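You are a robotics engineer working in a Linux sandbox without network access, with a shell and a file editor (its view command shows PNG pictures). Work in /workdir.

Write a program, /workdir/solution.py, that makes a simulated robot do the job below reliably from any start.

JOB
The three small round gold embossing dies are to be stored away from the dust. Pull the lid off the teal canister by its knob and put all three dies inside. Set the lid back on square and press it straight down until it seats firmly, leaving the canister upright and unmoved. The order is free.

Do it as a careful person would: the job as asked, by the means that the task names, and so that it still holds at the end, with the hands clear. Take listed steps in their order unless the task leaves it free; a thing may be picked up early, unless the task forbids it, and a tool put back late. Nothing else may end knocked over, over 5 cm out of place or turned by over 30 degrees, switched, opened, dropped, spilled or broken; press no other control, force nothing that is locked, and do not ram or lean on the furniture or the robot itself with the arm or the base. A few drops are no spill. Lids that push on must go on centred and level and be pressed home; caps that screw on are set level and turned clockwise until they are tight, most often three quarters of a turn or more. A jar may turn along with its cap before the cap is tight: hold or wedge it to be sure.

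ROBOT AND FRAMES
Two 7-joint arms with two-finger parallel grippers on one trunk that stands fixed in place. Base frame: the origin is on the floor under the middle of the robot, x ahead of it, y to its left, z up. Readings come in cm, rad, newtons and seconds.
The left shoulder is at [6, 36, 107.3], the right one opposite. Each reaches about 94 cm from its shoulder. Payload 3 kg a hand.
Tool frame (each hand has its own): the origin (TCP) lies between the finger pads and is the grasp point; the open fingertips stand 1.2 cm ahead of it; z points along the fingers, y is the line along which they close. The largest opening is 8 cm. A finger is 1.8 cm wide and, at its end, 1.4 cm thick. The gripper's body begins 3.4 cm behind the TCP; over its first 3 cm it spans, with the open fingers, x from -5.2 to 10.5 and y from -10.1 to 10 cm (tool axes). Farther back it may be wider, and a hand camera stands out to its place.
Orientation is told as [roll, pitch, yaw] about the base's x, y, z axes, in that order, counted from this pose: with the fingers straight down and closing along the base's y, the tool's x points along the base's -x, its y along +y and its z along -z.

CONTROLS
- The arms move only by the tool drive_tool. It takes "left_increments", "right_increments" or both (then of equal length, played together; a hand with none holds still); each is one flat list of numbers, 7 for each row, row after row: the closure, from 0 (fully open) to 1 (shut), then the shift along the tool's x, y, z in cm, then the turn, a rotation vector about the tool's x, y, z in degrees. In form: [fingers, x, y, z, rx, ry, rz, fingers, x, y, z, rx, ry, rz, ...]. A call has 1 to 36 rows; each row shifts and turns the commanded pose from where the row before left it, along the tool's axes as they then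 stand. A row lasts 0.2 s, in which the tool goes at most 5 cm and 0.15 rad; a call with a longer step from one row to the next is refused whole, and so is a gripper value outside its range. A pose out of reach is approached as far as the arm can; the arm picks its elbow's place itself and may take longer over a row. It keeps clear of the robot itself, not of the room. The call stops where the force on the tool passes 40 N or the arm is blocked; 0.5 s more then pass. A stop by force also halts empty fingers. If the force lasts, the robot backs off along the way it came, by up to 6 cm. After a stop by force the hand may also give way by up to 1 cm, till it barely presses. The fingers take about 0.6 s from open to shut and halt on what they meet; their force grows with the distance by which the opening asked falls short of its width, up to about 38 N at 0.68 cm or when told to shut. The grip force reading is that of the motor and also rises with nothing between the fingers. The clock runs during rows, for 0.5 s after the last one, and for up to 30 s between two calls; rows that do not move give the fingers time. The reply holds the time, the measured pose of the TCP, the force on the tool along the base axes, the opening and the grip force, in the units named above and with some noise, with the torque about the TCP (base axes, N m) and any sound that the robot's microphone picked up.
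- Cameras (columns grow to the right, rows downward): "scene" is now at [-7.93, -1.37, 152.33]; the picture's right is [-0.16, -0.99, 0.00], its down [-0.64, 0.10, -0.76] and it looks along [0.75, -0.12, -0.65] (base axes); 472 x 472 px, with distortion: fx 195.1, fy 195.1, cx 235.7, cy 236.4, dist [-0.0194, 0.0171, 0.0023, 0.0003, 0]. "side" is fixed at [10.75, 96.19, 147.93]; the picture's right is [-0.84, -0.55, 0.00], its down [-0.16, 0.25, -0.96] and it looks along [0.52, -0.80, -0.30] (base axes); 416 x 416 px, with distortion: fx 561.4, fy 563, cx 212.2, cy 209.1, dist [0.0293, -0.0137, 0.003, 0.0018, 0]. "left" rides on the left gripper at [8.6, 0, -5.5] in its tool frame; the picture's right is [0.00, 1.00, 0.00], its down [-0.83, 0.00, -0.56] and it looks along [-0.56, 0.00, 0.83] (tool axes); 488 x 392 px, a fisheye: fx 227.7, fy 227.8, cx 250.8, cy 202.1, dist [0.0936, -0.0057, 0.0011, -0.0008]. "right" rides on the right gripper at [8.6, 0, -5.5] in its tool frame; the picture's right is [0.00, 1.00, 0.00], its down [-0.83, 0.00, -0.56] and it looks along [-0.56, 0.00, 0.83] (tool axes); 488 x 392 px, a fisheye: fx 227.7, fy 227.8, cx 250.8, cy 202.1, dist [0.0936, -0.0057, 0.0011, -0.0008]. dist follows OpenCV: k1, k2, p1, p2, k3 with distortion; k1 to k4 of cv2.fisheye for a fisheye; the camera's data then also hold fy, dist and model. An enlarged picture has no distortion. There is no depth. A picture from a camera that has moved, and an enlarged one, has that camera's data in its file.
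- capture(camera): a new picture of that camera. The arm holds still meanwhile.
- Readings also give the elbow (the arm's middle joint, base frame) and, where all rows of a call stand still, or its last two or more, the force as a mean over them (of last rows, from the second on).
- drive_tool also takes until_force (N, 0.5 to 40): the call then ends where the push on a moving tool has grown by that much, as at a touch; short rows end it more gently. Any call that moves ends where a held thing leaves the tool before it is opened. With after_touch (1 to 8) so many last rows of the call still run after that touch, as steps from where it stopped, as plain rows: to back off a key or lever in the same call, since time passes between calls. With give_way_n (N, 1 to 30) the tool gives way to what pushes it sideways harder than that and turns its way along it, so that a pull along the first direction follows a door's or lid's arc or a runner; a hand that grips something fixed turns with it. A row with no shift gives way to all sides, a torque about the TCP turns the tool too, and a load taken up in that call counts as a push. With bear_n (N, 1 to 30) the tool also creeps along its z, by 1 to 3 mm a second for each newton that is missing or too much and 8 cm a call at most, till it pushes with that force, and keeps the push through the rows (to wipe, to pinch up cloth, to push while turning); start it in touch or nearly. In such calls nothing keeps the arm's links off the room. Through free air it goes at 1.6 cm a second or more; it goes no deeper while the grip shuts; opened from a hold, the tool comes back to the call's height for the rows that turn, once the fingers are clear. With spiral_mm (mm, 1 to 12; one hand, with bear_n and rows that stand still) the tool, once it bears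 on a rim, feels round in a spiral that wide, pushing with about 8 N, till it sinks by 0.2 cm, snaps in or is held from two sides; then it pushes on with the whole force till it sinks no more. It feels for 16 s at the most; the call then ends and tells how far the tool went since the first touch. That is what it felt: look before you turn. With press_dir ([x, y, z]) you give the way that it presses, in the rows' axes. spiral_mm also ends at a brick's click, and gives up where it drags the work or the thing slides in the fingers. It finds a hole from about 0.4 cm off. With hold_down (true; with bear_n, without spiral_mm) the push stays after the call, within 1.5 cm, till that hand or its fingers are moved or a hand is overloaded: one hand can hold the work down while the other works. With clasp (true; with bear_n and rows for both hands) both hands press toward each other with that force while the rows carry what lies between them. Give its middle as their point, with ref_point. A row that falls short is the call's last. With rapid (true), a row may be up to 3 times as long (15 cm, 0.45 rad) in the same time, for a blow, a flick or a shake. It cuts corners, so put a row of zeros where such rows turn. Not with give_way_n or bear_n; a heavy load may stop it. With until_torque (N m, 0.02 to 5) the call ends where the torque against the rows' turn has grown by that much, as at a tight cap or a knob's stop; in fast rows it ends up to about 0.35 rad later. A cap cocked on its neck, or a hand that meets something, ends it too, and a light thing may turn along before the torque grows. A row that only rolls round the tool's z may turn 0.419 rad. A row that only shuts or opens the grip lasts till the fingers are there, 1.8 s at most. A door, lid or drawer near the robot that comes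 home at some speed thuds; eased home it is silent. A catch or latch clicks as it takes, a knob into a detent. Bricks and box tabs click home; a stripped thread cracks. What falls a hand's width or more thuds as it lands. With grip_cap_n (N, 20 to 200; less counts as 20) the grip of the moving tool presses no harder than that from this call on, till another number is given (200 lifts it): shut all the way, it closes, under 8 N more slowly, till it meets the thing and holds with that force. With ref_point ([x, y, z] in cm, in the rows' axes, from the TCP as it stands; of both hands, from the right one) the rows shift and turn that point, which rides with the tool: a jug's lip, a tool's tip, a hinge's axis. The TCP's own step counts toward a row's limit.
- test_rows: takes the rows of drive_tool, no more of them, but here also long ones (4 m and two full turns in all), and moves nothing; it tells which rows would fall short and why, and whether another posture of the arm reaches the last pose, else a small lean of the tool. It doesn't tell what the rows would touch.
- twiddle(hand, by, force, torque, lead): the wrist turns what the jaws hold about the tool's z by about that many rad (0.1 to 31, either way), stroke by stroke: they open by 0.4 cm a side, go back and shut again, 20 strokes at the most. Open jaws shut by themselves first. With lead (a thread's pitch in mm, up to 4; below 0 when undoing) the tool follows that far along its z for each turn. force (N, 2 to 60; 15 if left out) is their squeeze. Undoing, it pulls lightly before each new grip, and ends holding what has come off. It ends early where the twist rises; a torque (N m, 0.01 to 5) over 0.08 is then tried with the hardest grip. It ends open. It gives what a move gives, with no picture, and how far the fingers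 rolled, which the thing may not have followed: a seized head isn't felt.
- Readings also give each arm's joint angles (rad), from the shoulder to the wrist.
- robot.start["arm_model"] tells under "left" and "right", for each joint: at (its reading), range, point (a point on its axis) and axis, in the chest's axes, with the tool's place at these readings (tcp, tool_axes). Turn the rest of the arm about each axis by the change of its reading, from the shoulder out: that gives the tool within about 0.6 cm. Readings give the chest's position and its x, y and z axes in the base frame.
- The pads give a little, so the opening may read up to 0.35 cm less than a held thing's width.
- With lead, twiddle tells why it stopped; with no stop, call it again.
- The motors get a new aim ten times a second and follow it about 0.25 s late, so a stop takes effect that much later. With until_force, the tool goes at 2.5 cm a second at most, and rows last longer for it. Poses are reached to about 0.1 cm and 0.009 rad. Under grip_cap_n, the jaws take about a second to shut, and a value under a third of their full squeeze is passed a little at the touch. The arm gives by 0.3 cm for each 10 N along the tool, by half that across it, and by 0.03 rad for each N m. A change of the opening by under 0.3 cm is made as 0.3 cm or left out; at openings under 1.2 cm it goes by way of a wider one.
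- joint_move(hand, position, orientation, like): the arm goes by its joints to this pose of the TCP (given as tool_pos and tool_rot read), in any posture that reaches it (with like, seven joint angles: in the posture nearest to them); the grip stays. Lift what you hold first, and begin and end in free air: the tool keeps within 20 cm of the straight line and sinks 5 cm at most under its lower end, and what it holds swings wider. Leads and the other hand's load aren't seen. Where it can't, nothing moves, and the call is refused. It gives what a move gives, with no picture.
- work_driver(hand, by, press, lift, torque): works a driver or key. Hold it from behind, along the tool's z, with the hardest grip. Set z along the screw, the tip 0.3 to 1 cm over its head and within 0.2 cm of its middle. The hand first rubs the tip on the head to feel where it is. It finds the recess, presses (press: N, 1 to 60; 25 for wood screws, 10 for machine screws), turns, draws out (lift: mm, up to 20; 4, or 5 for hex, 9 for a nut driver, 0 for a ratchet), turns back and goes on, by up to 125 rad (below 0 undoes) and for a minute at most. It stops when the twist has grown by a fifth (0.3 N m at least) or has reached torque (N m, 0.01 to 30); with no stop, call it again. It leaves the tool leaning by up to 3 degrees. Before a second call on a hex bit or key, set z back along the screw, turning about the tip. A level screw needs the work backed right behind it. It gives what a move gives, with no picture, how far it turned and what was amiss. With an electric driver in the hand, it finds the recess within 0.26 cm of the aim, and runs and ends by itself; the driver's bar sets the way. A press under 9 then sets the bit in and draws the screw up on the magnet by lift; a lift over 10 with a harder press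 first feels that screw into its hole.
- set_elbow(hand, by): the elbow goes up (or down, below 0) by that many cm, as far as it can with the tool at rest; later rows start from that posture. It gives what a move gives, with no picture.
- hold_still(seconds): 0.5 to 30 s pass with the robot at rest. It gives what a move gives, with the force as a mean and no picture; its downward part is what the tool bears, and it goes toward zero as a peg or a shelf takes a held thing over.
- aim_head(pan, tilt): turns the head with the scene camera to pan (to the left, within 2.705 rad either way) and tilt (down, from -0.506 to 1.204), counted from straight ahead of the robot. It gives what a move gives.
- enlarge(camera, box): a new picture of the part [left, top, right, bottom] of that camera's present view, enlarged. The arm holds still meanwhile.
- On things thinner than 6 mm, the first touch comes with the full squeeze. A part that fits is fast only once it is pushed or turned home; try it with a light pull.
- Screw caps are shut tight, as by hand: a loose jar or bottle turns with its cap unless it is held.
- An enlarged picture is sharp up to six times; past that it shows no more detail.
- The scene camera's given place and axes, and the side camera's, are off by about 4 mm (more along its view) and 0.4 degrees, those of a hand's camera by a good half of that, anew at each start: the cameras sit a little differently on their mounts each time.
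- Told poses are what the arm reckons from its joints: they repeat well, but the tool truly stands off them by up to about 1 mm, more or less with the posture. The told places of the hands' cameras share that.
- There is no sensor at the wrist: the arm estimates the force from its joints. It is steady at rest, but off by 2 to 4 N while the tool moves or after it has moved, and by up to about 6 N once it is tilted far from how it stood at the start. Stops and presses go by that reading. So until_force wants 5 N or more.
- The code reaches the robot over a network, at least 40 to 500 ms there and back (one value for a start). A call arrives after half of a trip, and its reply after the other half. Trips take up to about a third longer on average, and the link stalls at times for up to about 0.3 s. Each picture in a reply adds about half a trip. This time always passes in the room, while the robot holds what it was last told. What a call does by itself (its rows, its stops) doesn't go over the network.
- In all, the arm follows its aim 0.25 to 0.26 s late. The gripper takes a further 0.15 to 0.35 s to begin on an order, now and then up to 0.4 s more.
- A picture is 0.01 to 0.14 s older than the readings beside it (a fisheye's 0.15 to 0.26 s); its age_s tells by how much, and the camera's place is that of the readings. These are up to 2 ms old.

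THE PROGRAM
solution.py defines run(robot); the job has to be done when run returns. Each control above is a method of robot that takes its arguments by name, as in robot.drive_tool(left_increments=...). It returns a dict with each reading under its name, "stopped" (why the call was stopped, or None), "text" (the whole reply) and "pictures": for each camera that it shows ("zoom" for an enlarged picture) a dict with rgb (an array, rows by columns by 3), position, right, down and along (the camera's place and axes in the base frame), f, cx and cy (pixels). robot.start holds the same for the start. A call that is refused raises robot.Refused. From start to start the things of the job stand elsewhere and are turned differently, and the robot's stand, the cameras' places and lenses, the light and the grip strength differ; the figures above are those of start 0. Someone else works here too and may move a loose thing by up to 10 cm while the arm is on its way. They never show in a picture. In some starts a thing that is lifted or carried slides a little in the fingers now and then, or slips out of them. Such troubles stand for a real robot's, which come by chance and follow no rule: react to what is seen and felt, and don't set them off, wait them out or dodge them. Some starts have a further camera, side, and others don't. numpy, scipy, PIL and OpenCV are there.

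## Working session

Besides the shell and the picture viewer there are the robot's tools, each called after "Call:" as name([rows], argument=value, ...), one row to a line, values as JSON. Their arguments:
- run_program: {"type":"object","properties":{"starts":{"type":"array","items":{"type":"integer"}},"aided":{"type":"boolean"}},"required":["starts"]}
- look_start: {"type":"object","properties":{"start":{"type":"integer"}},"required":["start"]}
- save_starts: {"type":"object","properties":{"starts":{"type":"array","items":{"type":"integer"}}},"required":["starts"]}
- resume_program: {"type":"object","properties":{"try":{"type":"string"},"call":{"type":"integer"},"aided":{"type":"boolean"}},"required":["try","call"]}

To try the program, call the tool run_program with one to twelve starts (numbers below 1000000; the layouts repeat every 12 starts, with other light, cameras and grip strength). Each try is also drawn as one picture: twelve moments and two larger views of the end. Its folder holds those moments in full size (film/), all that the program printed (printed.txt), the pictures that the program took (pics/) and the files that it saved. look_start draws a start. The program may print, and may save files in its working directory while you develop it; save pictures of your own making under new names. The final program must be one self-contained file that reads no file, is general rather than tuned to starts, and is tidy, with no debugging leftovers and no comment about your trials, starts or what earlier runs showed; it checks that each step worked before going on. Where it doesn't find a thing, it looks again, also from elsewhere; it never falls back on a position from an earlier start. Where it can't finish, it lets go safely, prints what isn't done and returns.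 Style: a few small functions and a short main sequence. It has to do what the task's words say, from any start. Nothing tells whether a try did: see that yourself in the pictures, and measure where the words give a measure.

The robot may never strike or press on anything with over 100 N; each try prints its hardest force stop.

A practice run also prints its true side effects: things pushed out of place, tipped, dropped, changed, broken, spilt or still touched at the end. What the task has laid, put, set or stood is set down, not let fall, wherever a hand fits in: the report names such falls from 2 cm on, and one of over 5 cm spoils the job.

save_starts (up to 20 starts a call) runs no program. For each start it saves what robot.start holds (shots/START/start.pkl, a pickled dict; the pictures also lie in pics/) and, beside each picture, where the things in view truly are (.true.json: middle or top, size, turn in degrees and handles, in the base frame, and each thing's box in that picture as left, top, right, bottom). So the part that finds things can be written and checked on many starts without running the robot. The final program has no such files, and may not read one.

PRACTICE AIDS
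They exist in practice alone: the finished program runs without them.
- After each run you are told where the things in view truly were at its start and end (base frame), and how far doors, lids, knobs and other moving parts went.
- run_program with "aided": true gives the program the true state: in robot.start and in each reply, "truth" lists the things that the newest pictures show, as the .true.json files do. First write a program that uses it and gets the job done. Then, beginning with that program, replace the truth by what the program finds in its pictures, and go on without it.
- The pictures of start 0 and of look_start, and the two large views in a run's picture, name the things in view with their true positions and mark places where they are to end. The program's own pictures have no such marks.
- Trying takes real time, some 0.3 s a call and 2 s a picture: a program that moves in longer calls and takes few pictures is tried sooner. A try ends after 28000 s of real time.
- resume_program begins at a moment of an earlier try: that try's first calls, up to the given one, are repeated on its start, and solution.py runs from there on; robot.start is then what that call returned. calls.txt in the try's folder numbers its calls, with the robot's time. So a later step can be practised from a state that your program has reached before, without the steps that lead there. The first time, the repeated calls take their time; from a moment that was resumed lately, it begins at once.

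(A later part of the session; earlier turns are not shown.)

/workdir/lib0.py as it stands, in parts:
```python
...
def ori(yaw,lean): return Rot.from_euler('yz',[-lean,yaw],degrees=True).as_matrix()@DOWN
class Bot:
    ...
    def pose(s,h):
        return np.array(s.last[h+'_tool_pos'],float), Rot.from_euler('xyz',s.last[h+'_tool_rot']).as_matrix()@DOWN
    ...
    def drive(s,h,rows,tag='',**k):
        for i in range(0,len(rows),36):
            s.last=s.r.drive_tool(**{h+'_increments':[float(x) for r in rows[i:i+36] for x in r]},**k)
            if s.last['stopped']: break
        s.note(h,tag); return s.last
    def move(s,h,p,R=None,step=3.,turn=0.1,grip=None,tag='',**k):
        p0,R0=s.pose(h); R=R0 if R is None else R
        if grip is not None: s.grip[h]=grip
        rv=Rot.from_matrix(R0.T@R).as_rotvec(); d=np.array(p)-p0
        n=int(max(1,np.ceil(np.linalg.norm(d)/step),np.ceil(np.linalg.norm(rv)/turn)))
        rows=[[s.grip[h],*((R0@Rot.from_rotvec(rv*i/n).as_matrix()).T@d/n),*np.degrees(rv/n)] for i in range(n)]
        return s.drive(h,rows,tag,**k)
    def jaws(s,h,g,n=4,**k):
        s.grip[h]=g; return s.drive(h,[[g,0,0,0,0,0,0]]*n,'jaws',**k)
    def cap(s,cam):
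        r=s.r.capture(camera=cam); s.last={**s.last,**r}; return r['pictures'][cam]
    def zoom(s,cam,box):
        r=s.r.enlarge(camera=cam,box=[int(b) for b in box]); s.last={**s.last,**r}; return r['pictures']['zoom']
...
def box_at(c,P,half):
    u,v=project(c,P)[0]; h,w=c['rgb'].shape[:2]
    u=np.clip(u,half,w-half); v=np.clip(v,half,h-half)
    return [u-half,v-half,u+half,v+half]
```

View /workdir/v/a.png

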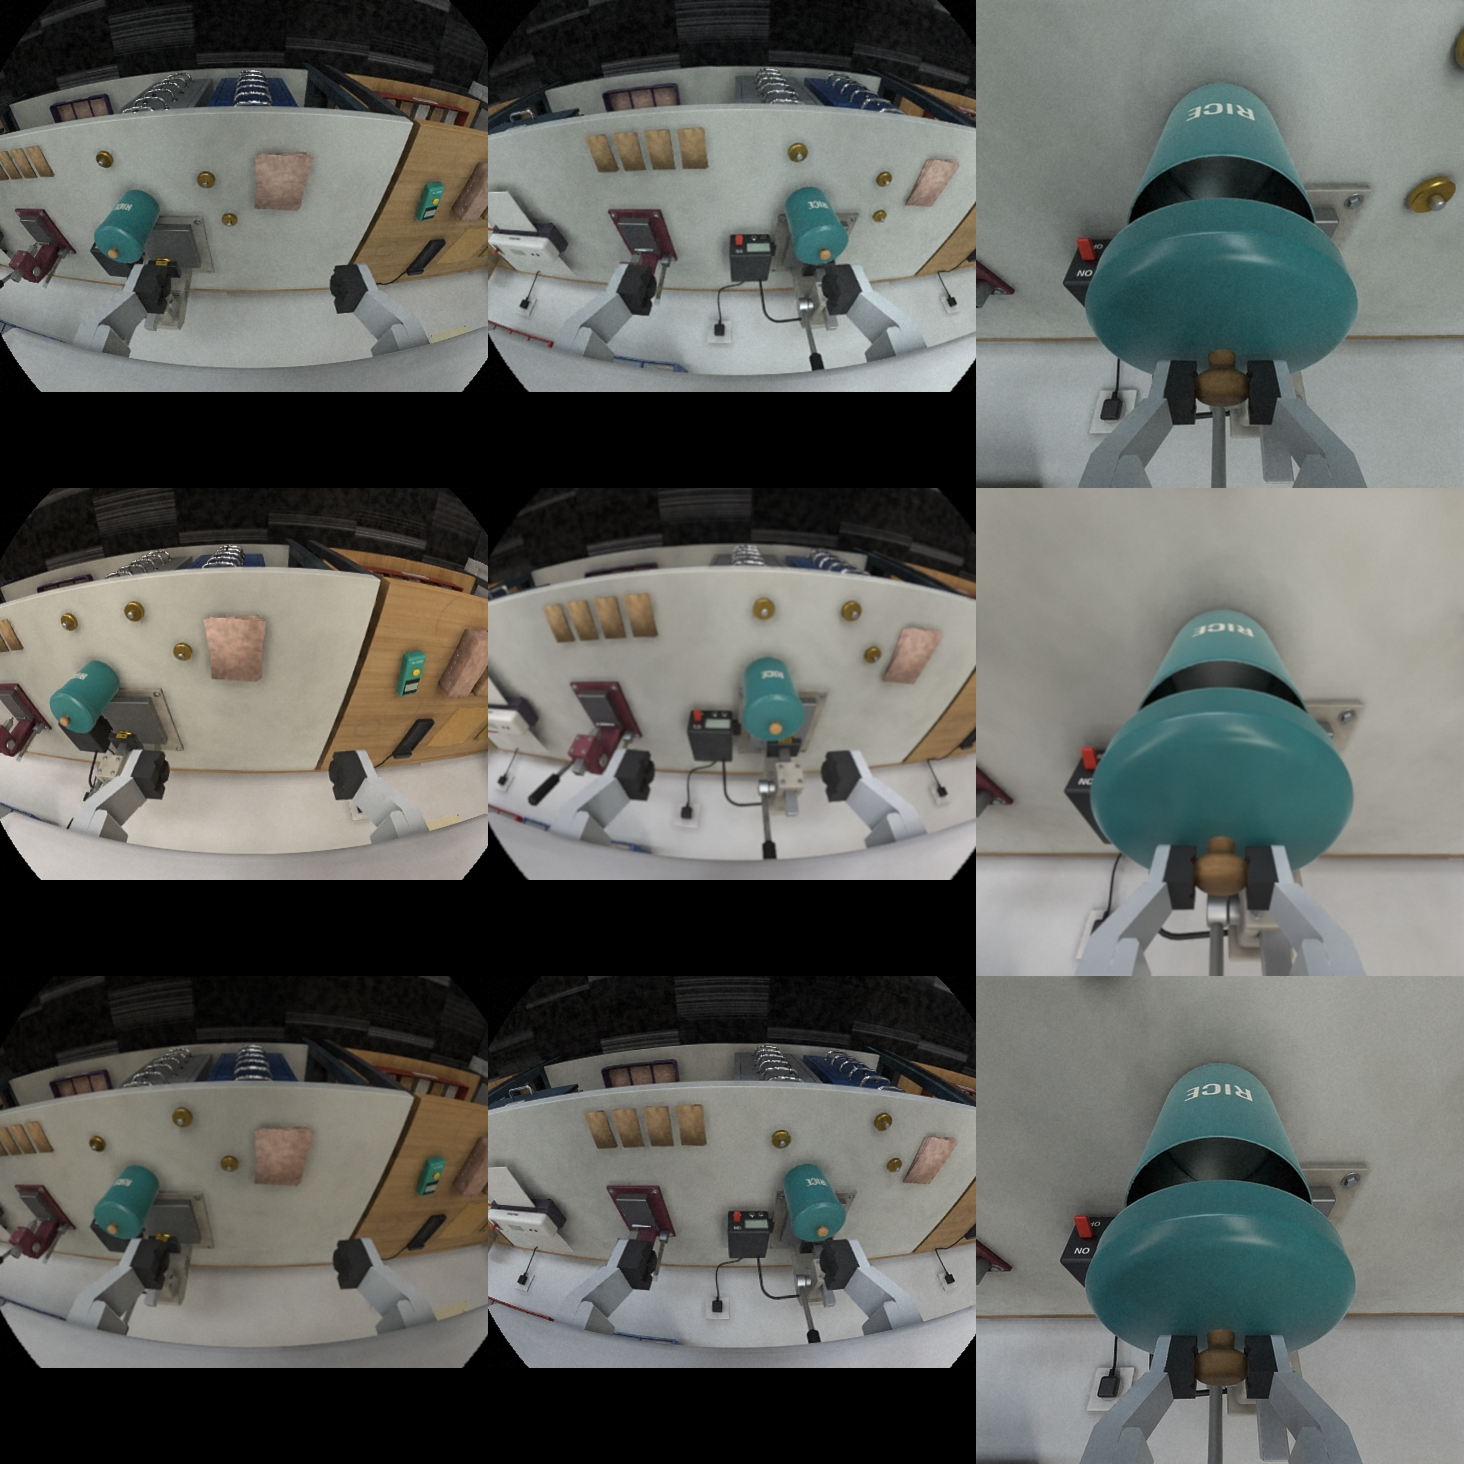

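```bash
cd /workdir; cat > exp_slip.py <<'E'
def run(robot):
    b=Bot(robot); h='right'; g='left'
    def note(h,tag=''):
        extra=[x[:150] for x in b.last['text'].split('\n') if not x.startswith(('t:','left_','right_','chest','head','left joints','right joints'))]
        if extra: print(tag,extra)
    b.note=note
    b.cap(h)
    k=np.array([t for t in b.last['truth'] if t['name']=='lid'][0]['handles'][0])
    ax=-ori(0,7)[:,2]; rim=k-ax*2.55
    R=ori(0,7 if k[0]<73 else 15 if k[0]<78 else 22)@Rot.from_euler('z',-180,degrees=True).as_matrix()
    Rm=R@Rot.from_euler('z',90,degrees=True).as_matrix()
    b.move(h,k+ax*10+[-5,0,0],Rm,grip=.45);b.move(h,k+ax*10+[-3,0,0],R); c=b.cap(h); b.zoom(h,box_at(c,rim,120)); b.move(h,k+ax*3,R); b.move(h,k+ax*.3,R,step=1,until_force=8)
    b.jaws(h,1.); p0,R0=b.pose(h); up=R0.T@ax
    G=ori(-15,90); gp=rim+[0,0,.3]-G[:,2]*6.0
    b.move(g,gp-G[:,2]*12+[0,5,3],G,tag='pre'); b.move(g,gp-G[:,2]*4,G,tag='pre2'); b.move(g,gp,G,step=1,until_force=6,tag='guard')
    print(gp,b.last['left_tool_pos'],b.last['left_joint angles'],b.last['right_joint angles'])
    s=b.cap('side'); b.zoom('side',box_at(s,rim,110)); b.cap(g); b.cap(h)
    r=b.drive(h,[[1,*(up*1.),0,0,0]]*5,'lift')
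    print(r['t'],r[h+'_tool_pos'],r[h+'_grip_width'],(r['stopped'] or '')[:12])
    for i in range(2):
        b.cap(h); print(b.last['t'],[(t['centre'],t['tilt']) for t in b.last['truth'] if t['name']in('lid','canister')])
        robot.hold_still(seconds=1)
    b.zoom('side',box_at(s,rim,110))
E
(cat lib0.py; cat exp_slip.py) > solution.py
```

```text
(no output)
```

Call:
resume_program(try="004_start25", call=10, aided=true)

```text
start 25: the program ran to its end; ended at 42 s after 21 calls; force stops 0; side effects: canister/cap is still touched; picture: runs/009_start25/film.png
truly, at the start (base frame, cm): canister middle [72.2, -6.8, 97.3], turned -90.0 degrees; embossing die middle [66.6, 9.0, 91.3], turned 174.0 degrees; embossing die middle [58.1, -17.6, 91.3], turned -106.0 degrees; embossing die middle [55.1, 3.4, 91.3], turned -151.0 degrees; lid middle [71.3, -6.8, 104.8], turned -90.0 degrees; gift card board middle [66.0, 28.0, 91.0], turned -95.0 degrees; gift card board middle [66.0, 28.0, 90.7], turned -90.0 degrees; gift card board middle [66.0, 27.7, 90.4], turned -87.0 degrees; gift card board middle [66.0, 27.8, 90.1], turned -86.0 degrees; hot embosser lever middle [88.4, -7.2, 119.3], turned to -0.0 degrees (shut 0.0, open 90.0)
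truly, at the end (base frame, cm): canister middle [72.2, -6.8, 97.3], turned -90.0 degrees; embossing die middle [66.6, 9.0, 91.3], turned 174.0 degrees; embossing die middle [58.1, -17.6, 91.3], turned -106.0 degrees; embossing die middle [55.1, 3.4, 91.3], turned -151.0 degrees; lid middle [70.6, -6.9, 109.7], turned -90.0 degrees; hot embosser lever middle [88.4, -7.2, 119.3], turned to -0.0 degrees (shut 0.0, open 90.0); hot embosser ram middle [88.0, -2.0, 102.6], slid to -0.0 (shut -0.2, open 4.1); hot embosser switch middle [82.7, -23.0, 93.2], turned to -0.0 degrees (shut 0.0, open 48.0); blank tag middle [58.0, -32.0, 90.4], turned -92.0 degrees; blank tag middle [58.0, -32.0, 90.1], turned -87.0 degrees; gift card board middle [66.0, 27.7, 90.4], turned -87.0 degrees; gift card board middle [66.0, 28.0, 91.0], turned -95.0 degrees; gift card board middle [66.0, 28.0, 90.7], turned -90.0 degrees; top grey drawer cabinet drawer middle [69.9, -10.0, 70.1], slid to 0.0 (shut 0.0, open 31.5); gift card board middle [66.0, 27.8, 90.1], turned -86.0 degrees; blank tag middle [58.0, -38.8, 90.4], turned -91.0 degrees
truly, parts that move: hot embosser lever turns from 0 (shut) to 90 (open) degrees: -0 at the start, -0 to -0 on the way, -0 at the end; hot embosser ram slides from -2 (shut) to 41 (open) mm: -0 at the start, -0 to -0 on the way, -0 at the end; hot embosser switch turns from 0 (shut) to 48 (open) degrees: -0 at the start, -0 to -0 on the way, -0 at the end; top grey drawer cabinet drawer slides from 0 (shut) to 315 (open) mm: 0 at the start, 0 to 0 on the way, 0 at the end
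pre ['heard: pop']
pre2 ['left hand out of reach, approached as far as the arm can: row 4 (row 4: joint 5, 7 at its end (1 is at the shoulder); short by 1.8 cm and 0.017 rad)']
guard ['left hand out of reach, approached as far as the arm can: row 5 (row 5: joint 5, 7 at its end (1 is at the shoulder); short by 1.0 cm and 0.017 rad)']
[ 65.61521187  -5.24708573 104.26900731] [63.85, -4.61, 104.66] [2.63, -0.956, -1.803, 2.129, -2.859, 1.222, 2.07] [0.082, 0.501, 0.449, 1.457, -0.293, 1.134, -2.559]
37.7 [70.48, -6.84, 111.66] 1.9 
37.7 [([72.2, -6.8, 97.3], 7), ([70.6, -6.9, 109.8], 7)]
37.7 [([72.2, -6.8, 97.3], 7), ([70.6, -6.9, 109.7], 7)]
```

Call:
resume_program(try="004_start30", call=10, aided=true)

```text
start 30: the program ran to its end; ended at 39 s after 21 calls; force stops 0; side effects: none; picture: runs/010_start30/film.png
truly, at the start (base frame, cm): canister middle [82.2, -1.8, 97.3], turned -90.0 degrees; embossing die middle [75.2, 22.5, 91.3], turned -170.0 degrees; embossing die middle [64.9, -8.9, 91.3], turned -135.0 degrees; embossing die middle [73.2, 13.2, 91.3], turned -1.0 degrees; blank tag middle [68.0, -27.0, 90.4], turned -92.0 degrees; lid middle [81.3, -1.8, 104.8], turned -90.0 degrees; gift card board middle [76.0, 33.0, 91.0], turned -95.0 degrees; blank tag middle [68.0, -27.0, 90.1], turned -87.0 degrees; gift card board middle [76.0, 32.9, 90.7], turned -90.0 degrees; gift card board middle [76.0, 32.7, 90.4], turned -87.0 degrees; gift card board middle [76.0, 32.8, 90.1], turned -86.0 degrees; blank tag middle [68.0, -33.8, 90.4], turned -91.0 degrees; blank tag middle [68.0, -33.8, 90.1], turned -92.0 degrees; blank tag middle [68.0, -40.6, 90.4], turned -89.0 degrees; blank tag middle [68.0, -40.6, 90.1],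 turned -93.0 degrees; hot embosser lever middle [98.4, -2.2, 119.3], turned to -0.0 degrees (shut 0.0, open 90.0)
truly, at the end (base frame, cm): canister middle [82.2, -1.9, 97.3], turned -90.0 degrees; embossing die middle [75.2, 22.5, 91.3], turned -170.0 degrees; embossing die middle [64.9, -8.9, 91.3], turned -135.0 degrees; embossing die middle [73.2, 13.2, 91.3], turned -1.0 degrees; lid middle [81.3, -1.8, 104.9], turned -89.0 degrees; hot embosser ram middle [98.0, 3.0, 102.6], slid to -0.0 (shut -0.2, open 4.1); hot embosser lever middle [98.4, -2.2, 119.3], turned to -0.0 degrees (shut 0.0, open 90.0); hot embosser switch middle [92.7, -18.0, 93.2], turned to -0.0 degrees (shut 0.0, open 48.0); gift card board middle [76.0, 33.0, 91.0], turned -95.0 degrees; gift card board middle [76.0, 32.7, 90.4], turned -87.0 degrees; gift card board middle [76.0, 32.9, 90.7], turned -90.0 degrees; gift card board middle [76.0, 32.8, 90.1], turned -86.0 degrees; blank tag middle [68.0, -27.0, 90.4], turned -92.0 degrees; blank tag middle [68.0, -27.0, 90.1], turned -87.0 degrees; blank tag middle [68.0, -33.8, 90.4], turned -91.0 degrees; blank tag middle [68.0, -33.8, 90.1], turned -92.0 degrees
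truly, parts that move: hot embosser lever turns from 0 (shut) to 90 (open) degrees: -0 at the start, -0 to -0 on the way, -0 at the end; hot embosser ram slides from -2 (shut) to 41 (open) mm: -0 at the start, -0 to -0 on the way, -0 at the end; hot embosser switch turns from 0 (shut) to 48 (open) degrees: -0 at the start, -0 to -0 on the way, -0 at the end; top grey drawer cabinet drawer slides from 0 (shut) to 315 (open) mm: 0 at the start, 0 to 0 on the way, 0 at the end
jaws ['heard: pop']
pre ['left hand out of reach, approached as far as the arm can: row 15 (row 15: joint 5, 7 at its end (1 is at the shoulder); short by 1.9 cm and 0.07 rad)']
pre2 ['left hand out of reach, approached as far as the arm can: row 2 (row 2: joint 5, 7 at its end (1 is at the shoulder); short by 2.6 cm and 0.035 rad)']
guard ['left hand out of reach, approached as far as the arm can: row 4 (row 4: joint 5, 7 at its end (1 is at the shoulder); short by 1.0 cm and 0.017 rad)']
[ 75.61521187  -0.24708573 104.26900731] [67.12, 5.7, 107.07] [2.311, -0.92, -1.693, 2.19, -2.859, 0.986, 2.059] [0.154, 0.84, 0.545, 1.009, -0.654, 1.086, -2.442]
lift ['stopped in row 4 (right hand): the held thing left the tool; the commanded pose is now the measured one']
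35.0 [80.63, -1.89, 110.37] 0.0 stopped in r
35.0 [([82.2, -1.9, 97.3], 7), ([81.3, -1.8, 104.9], 7)]
35.0 [([82.2, -1.9, 97.3], 7), ([81.3, -1.8, 104.9], 7)]
```

```bash
cd /workdir && ls && cat lib0.py && cat exp_slip.py && cat kin.py && cat tile.py && ls runs
```

```text
exp_slip.py
kin.py
lib0.py
pics
runs
shots
show_truth.py
solution.py
start0
tile.py
v
import numpy as np, cv2, pickle
from scipy.spatial.transform import Rotation as Rot
DOWN=np.diag([-1.,1,-1])
def ori(yaw,lean): return Rot.from_euler('yz',[-lean,yaw],degrees=True).as_matrix()@DOWN
class Bot:
    def __init__(s,robot):
        s.r=robot; s.last=robot.start; s.grip={h:(0. if robot.start[h+'_grip_width']>7.9 else 1.) for h in('left','right')}; s.n=0
    def pose(s,h):
        return np.array(s.last[h+'_tool_pos'],float), Rot.from_euler('xyz',s.last[h+'_tool_rot']).as_matrix()@DOWN
    def note(s,h,tag=''):
        l=s.last
        print(f"[{tag}] t={l['t']} {h} p={l[h+'_tool_pos']} r={np.round(np.degrees(l[h+'_tool_rot']),1).tolist()} F={l[h+'_wrist_force']} T={l[h+'_wrist_torque']} w={l[h+'_grip_width']} g={l[h+'_finger_force']} q4={l[h+'_joint angles'][3]} stop={l['stopped']}")
        extra=[x for x in l['text'].split('\n') if not x.startswith(('t:','left_','right_','chest','head','left joints','right joints'))]
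        if extra: print('    ',extra)
    def truth(s,names=('canister','lid','embossing die')):
        for t in s.last.get('truth',[]) if not isinstance(s.last.get('truth'),dict) else s.last['truth']['things']:
            if t['name'] in names: print('     T',t['name'],t['centre'],t['yaw'],t['tilt'],t['foot_top_z'],t.get('handles',''))
    def drive(s,h,rows,tag='',**k):
        for i in range(0,len(rows),36):
            s.last=s.r.drive_tool(**{h+'_increments':[float(x) for r in rows[i:i+36] for x in r]},**k)
            if s.last['stopped']: break
        s.note(h,tag); return s.last
    def move(s,h,p,R=None,step=3.,turn=0.1,grip=None,tag='',**k):
        p0,R0=s.pose(h); R=R0 if R is None else R
        if grip is not None: s.grip[h]=grip
        rv=Rot.from_matrix(R0.T@R).as_rotvec(); d=np.array(p)-p0
        n=int(max(1,np.ceil(np.linalg.norm(d)/step),np.ceil(np.linalg.norm(rv)/turn)))
        rows=[[s.grip[h],*((R0@Rot.from_rotvec(rv*i/n).as_matrix()).T@d/n),*np.degrees(rv/n)] for i in range(n)]
        return s.drive(h,rows,tag,**k)
    def jaws(s,h,g,n=4,**k):
        s.grip[h]=g; return s.drive(h,[[g,0,0,0,0,0,0]]*n,'jaws',**k)
    def cap(s,cam):
        r=s.r.capture(camera=cam); s.last={**s.last,**r}; return r['pictures'][cam]
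    def zoom(s,cam,box):
        r=s.r.enlarge(camera=cam,box=[int(b) for b in box]); s.last={**s.last,**r}; return r['pictures']['zoom']
def project(c,P):
    P=np.atleast_2d(P)-c['position']; X=np.stack([P@c['right'],P@c['down'],P@c['along']],-1)
    d=c.get('dist'); K=np.array([[c['f'],0,c['cx']],[0,c.get('fy',c['f']),c['cy']],[0,0,1.]])
    if c.get('model')=='fisheye':
        r=np.hypot(X[:,0],X[:,1])+1e-12; th=np.arctan2(r,X[:,2]); td=th*(1+d[0]*th**2+d[1]*th**4+d[2]*th**6+d[3]*th**8)
        return np.stack([K[0,0]*td*X[:,0]/r+K[0,2],K[1,1]*td*X[:,1]/r+K[1,2]],-1)
    return cv2.projectPoints(X,np.zeros(3),np.zeros(3),K,np.zeros(5) if d is None else np.array(d,float))[0][:,0]
def box_at(c,P,half):
    u,v=project(c,P)[0]; h,w=c['rgb'].shape[:2]
    u=np.clip(u,half,w-half); v=np.clip(v,half,h-half)
    return [u-half,v-half,u+half,v+half]
def run(robot):
    b=Bot(robot); h='right'; g='left'
    def note(h,tag=''):
        extra=[x[:150] for x in b.last['text'].split('\n') if not x.startswith(('t:','left_','right_','chest','head','left joints','right joints'))]
        if extra: print(tag,extra)
    b.note=note
    b.cap(h)
    k=np.array([t for t in b.last['truth'] if t['name']=='lid'][0]['handles'][0])
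    ax=-ori(0,7)[:,2]; rim=k-ax*2.55
    R=ori(0,7 if k[0]<73 else 15 if k[0]<78 else 22)@Rot.from_euler('z',-180,degrees=True).as_matrix()
    Rm=R@Rot.from_euler('z',90,degrees=True).as_matrix()
    b.move(h,k+ax*10+[-5,0,0],Rm,grip=.45);b.move(h,k+ax*10+[-3,0,0],R); c=b.cap(h); b.zoom(h,box_at(c,rim,120)); b.move(h,k+ax*3,R); b.move(h,k+ax*.3,R,step=1,until_force=8)
    b.jaws(h,1.); p0,R0=b.pose(h); up=R0.T@ax
    G=ori(-15,90); gp=rim+[0,0,.3]-G[:,2]*6.0
    b.move(g,gp-G[:,2]*12+[0,5,3],G,tag='pre'); b.move(g,gp-G[:,2]*4,G,tag='pre2'); b.move(g,gp,G,step=1,until_force=6,tag='guard')
    print(gp,b.last['left_tool_pos'],b.last['left_joint angles'],b.last['right_joint angles'])
    s=b.cap('side'); b.zoom('side',box_at(s,rim,110)); b.cap(g); b.cap(h)
    r=b.drive(h,[[1,*(up*1.),0,0,0]]*5,'lift')
    print(r['t'],r[h+'_tool_pos'],r[h+'_grip_width'],(r['stopped'] or '')[:12])
    for i in range(2):
        b.cap(h); print(b.last['t'],[(t['centre'],t['tilt']) for t in b.last['truth'] if t['name']in('lid','canister')])
        robot.hold_still(seconds=1)
    b.zoom('side',box_at(s,rim,110))
import numpy as np, pickle
from scipy.spatial.transform import Rotation as Rot
from scipy.optimize import least_squares
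DOWN=np.diag([-1.,1,-1])
def fk(m,q,chest=np.array([0,0,107.3])):
    R=np.eye(3); t=np.zeros(3); pts=[]
    for a,p,d in zip(m['axis'],m['point'],np.array(q)-m['at']):
        p=np.array(p); pts.append(R@p+t+chest)
        r=Rot.from_rotvec(np.array(a)/np.linalg.norm(a)*d).as_matrix()
        t=t+R@(p-r@p); R=R@r
    return R@m['tcp']+t+chest, R@np.array(m['tool_axes']).T, pts
def ik(m,p,R,q0=None):
    q0=np.array(m['at']) if q0 is None else q0
    lo,hi=np.array(m['range']).T
    def res(q):
        a,b,_=fk(m,q); return np.r_[a-p,30*Rot.from_matrix(b@R.T).as_rotvec(),0.01*(q-q0)]
    s=least_squares(res,q0,bounds=(lo,hi)); return s.x,np.linalg.norm(s.fun[:6])
def ori(yaw,lean): return Rot.from_euler('yz',[-lean,yaw],degrees=True).as_matrix()@DOWN
if __name__=='__main__':
    d=pickle.load(open('shots/0/start.pkl','rb'))
    for hand,p in [('right',[81.1,-1.8,106.5]),('left',[81.1,-1.8,106.5]),('right',[80.5,-1.8,111.5]),('left',[87.5,20.9,92]),('left',[87.5,20.9,100]),('right',[75.2,22.5,92]),('right',[82,-1.8,101]),('left',[82,-1.8,101]),('left',[77,-16.8,101]),('left',[57.6,-23.7,92])]:
        m=d['arm_model'][hand]
        sh=np.array([6,36 if hand=='left' else -36])
        az=np.degrees(np.arctan2(p[1]-sh[1],p[0]-sh[0]))
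        for yaw in (0,az):
            print(hand,p,round(yaw),[ (l,)+tuple(np.round([e,q[3]],2)) for l in (0,7,15,20,25,30,40) for q,e in [ik(m,np.array(p),ori(yaw,l))]].__repr__().replace('np.float64',''))
import cv2,sys,numpy as np
def tile(ims,out,cols=3,size=None):
    if size: ims=[cv2.resize(i,None,fx=size/max(i.shape[:2]),fy=size/max(i.shape[:2]),interpolation=cv2.INTER_AREA) for i in ims]
    h=max(i.shape[0] for i in ims); w=max(i.shape[1] for i in ims)
    ims=[cv2.copyMakeBorder(i,0,h-i.shape[0],0,w-i.shape[1],0) for i in ims]
    while len(ims)%cols: ims.append(np.zeros_like(ims[0]))
    cv2.imwrite(out,np.vstack([np.hstack(ims[i:i+cols]) for i in range(0,len(ims),cols)]))
if __name__=='__main__':
    out,cols,size=sys.argv[1],int(sys.argv[2]),int(sys.argv[3])
    ims=[]
    for f in sys.argv[4:]:
        i=cv2.imread(f); cv2.putText(i,f.split('/')[-1][:-4],(3,16),0,.55,(0,255,255),1); ims.append(i)
    tile(ims,out,cols,size or None)
002_start1
003_start1
004_start24
004_start25
004_start26
004_start27
004_start28
004_start29
004_start30
004_start31
004_start32
004_start33
004_start34
004_start35
005_start25
006_start25
007_start30
008_start26
009_start25
010_start30
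```

View /workdir/start0/pics/000_scene.png

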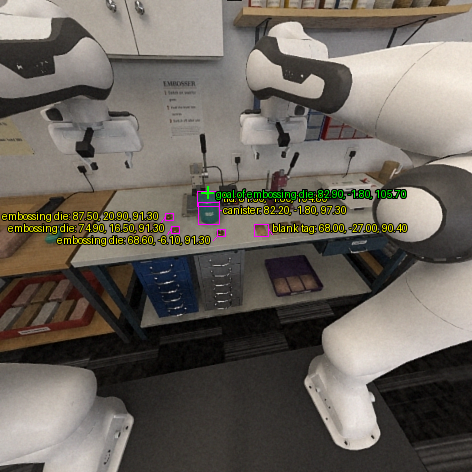

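```bash
cd /workdir && ls runs/010_start30 runs/010_start30/pics runs/010_start30/film && cat runs/010_start30/printed.txt && cat runs/010_start30/calls.txt | cut -c1-200
```

```text
runs/010_start30:
calls.txt
film
film.png
pics
printed.txt
solution.py

runs/010_start30/film:
00_10s.png
01_10s.png
02_18s.png
03_18s.png
04_24s.png
05_24s.png
06_29s.png
07_29s.png
08_35s.png
09_35s.png
10_39s.png
11_39s.png

runs/010_start30/pics:
013_zoom.json
013_zoom.png
014_right.json
014_right.png
018_right.json
018_right.png
019_zoom.json
019_zoom.png
028_side.json
028_side.png
029_zoom.json
029_zoom.png
030_left.json
030_left.png
031_right.json
031_right.png
034_right.json
034_right.png
036_right.json
036_right.png
038_zoom.json
038_zoom.png
jaws ['heard: pop']
pre ['left hand out of reach, approached as far as the arm can: row 15 (row 15: joint 5, 7 at its end (1 is at the shoulder); short by 1.9 cm and 0.07 rad)']
pre2 ['left hand out of reach, approached as far as the arm can: row 2 (row 2: joint 5, 7 at its end (1 is at the shoulder); short by 2.6 cm and 0.035 rad)']
guard ['left hand out of reach, approached as far as the arm can: row 4 (row 4: joint 5, 7 at its end (1 is at the shoulder); short by 1.0 cm and 0.017 rad)']
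[ 75.61521187  -0.24708573 104.26900731] [67.12, 5.7, 107.07] [2.311, -0.92, -1.693, 2.19, -2.859, 0.986, 2.059] [0.154, 0.84, 0.545, 1.009, -0.654, 1.086, -2.442]
lift ['stopped in row 4 (right hand): the held thing left the tool; the commanded pose is now the measured one']
35.0 [80.63, -1.89, 110.37] 0.0 stopped in r
35.0 [([82.2, -1.9, 97.3], 7), ([81.3, -1.8, 104.9], 7)]
35.0 [([82.2, -1.9, 97.3], 7), ([81.3, -1.8, 104.9], 7)]
1 2.4 s drive_tool
2 2.6 s capture
3 2.8 s capture
4 4.5 s drive_tool
5 4.7 s capture
6 4.9 s capture
7 7.1 s drive_tool
8 9.8 s drive_tool
9 9.9 s capture
10 10.2 s enlarge
11 10.4 s capture
12 14.3 s drive_tool
13 18.2 s drive_tool
14 18.4 s capture
15 18.6 s enlarge
16 20.1 s drive_tool
17 21.9 s drive_tool
18 23.9 s drive_tool
19 29.4 s drive_tool
20 30.5 s drive_tool
21 32.5 s drive_tool
22 32.7 s capture
23 33.0 s enlarge
24 33.2 s capture
25 33.5 s capture
26 35.0 s drive_tool
27 35.1 s capture
28 36.9 s hold_still
29 37.1 s capture
30 38.8 s hold_still
31 39.0 s enlarge
```

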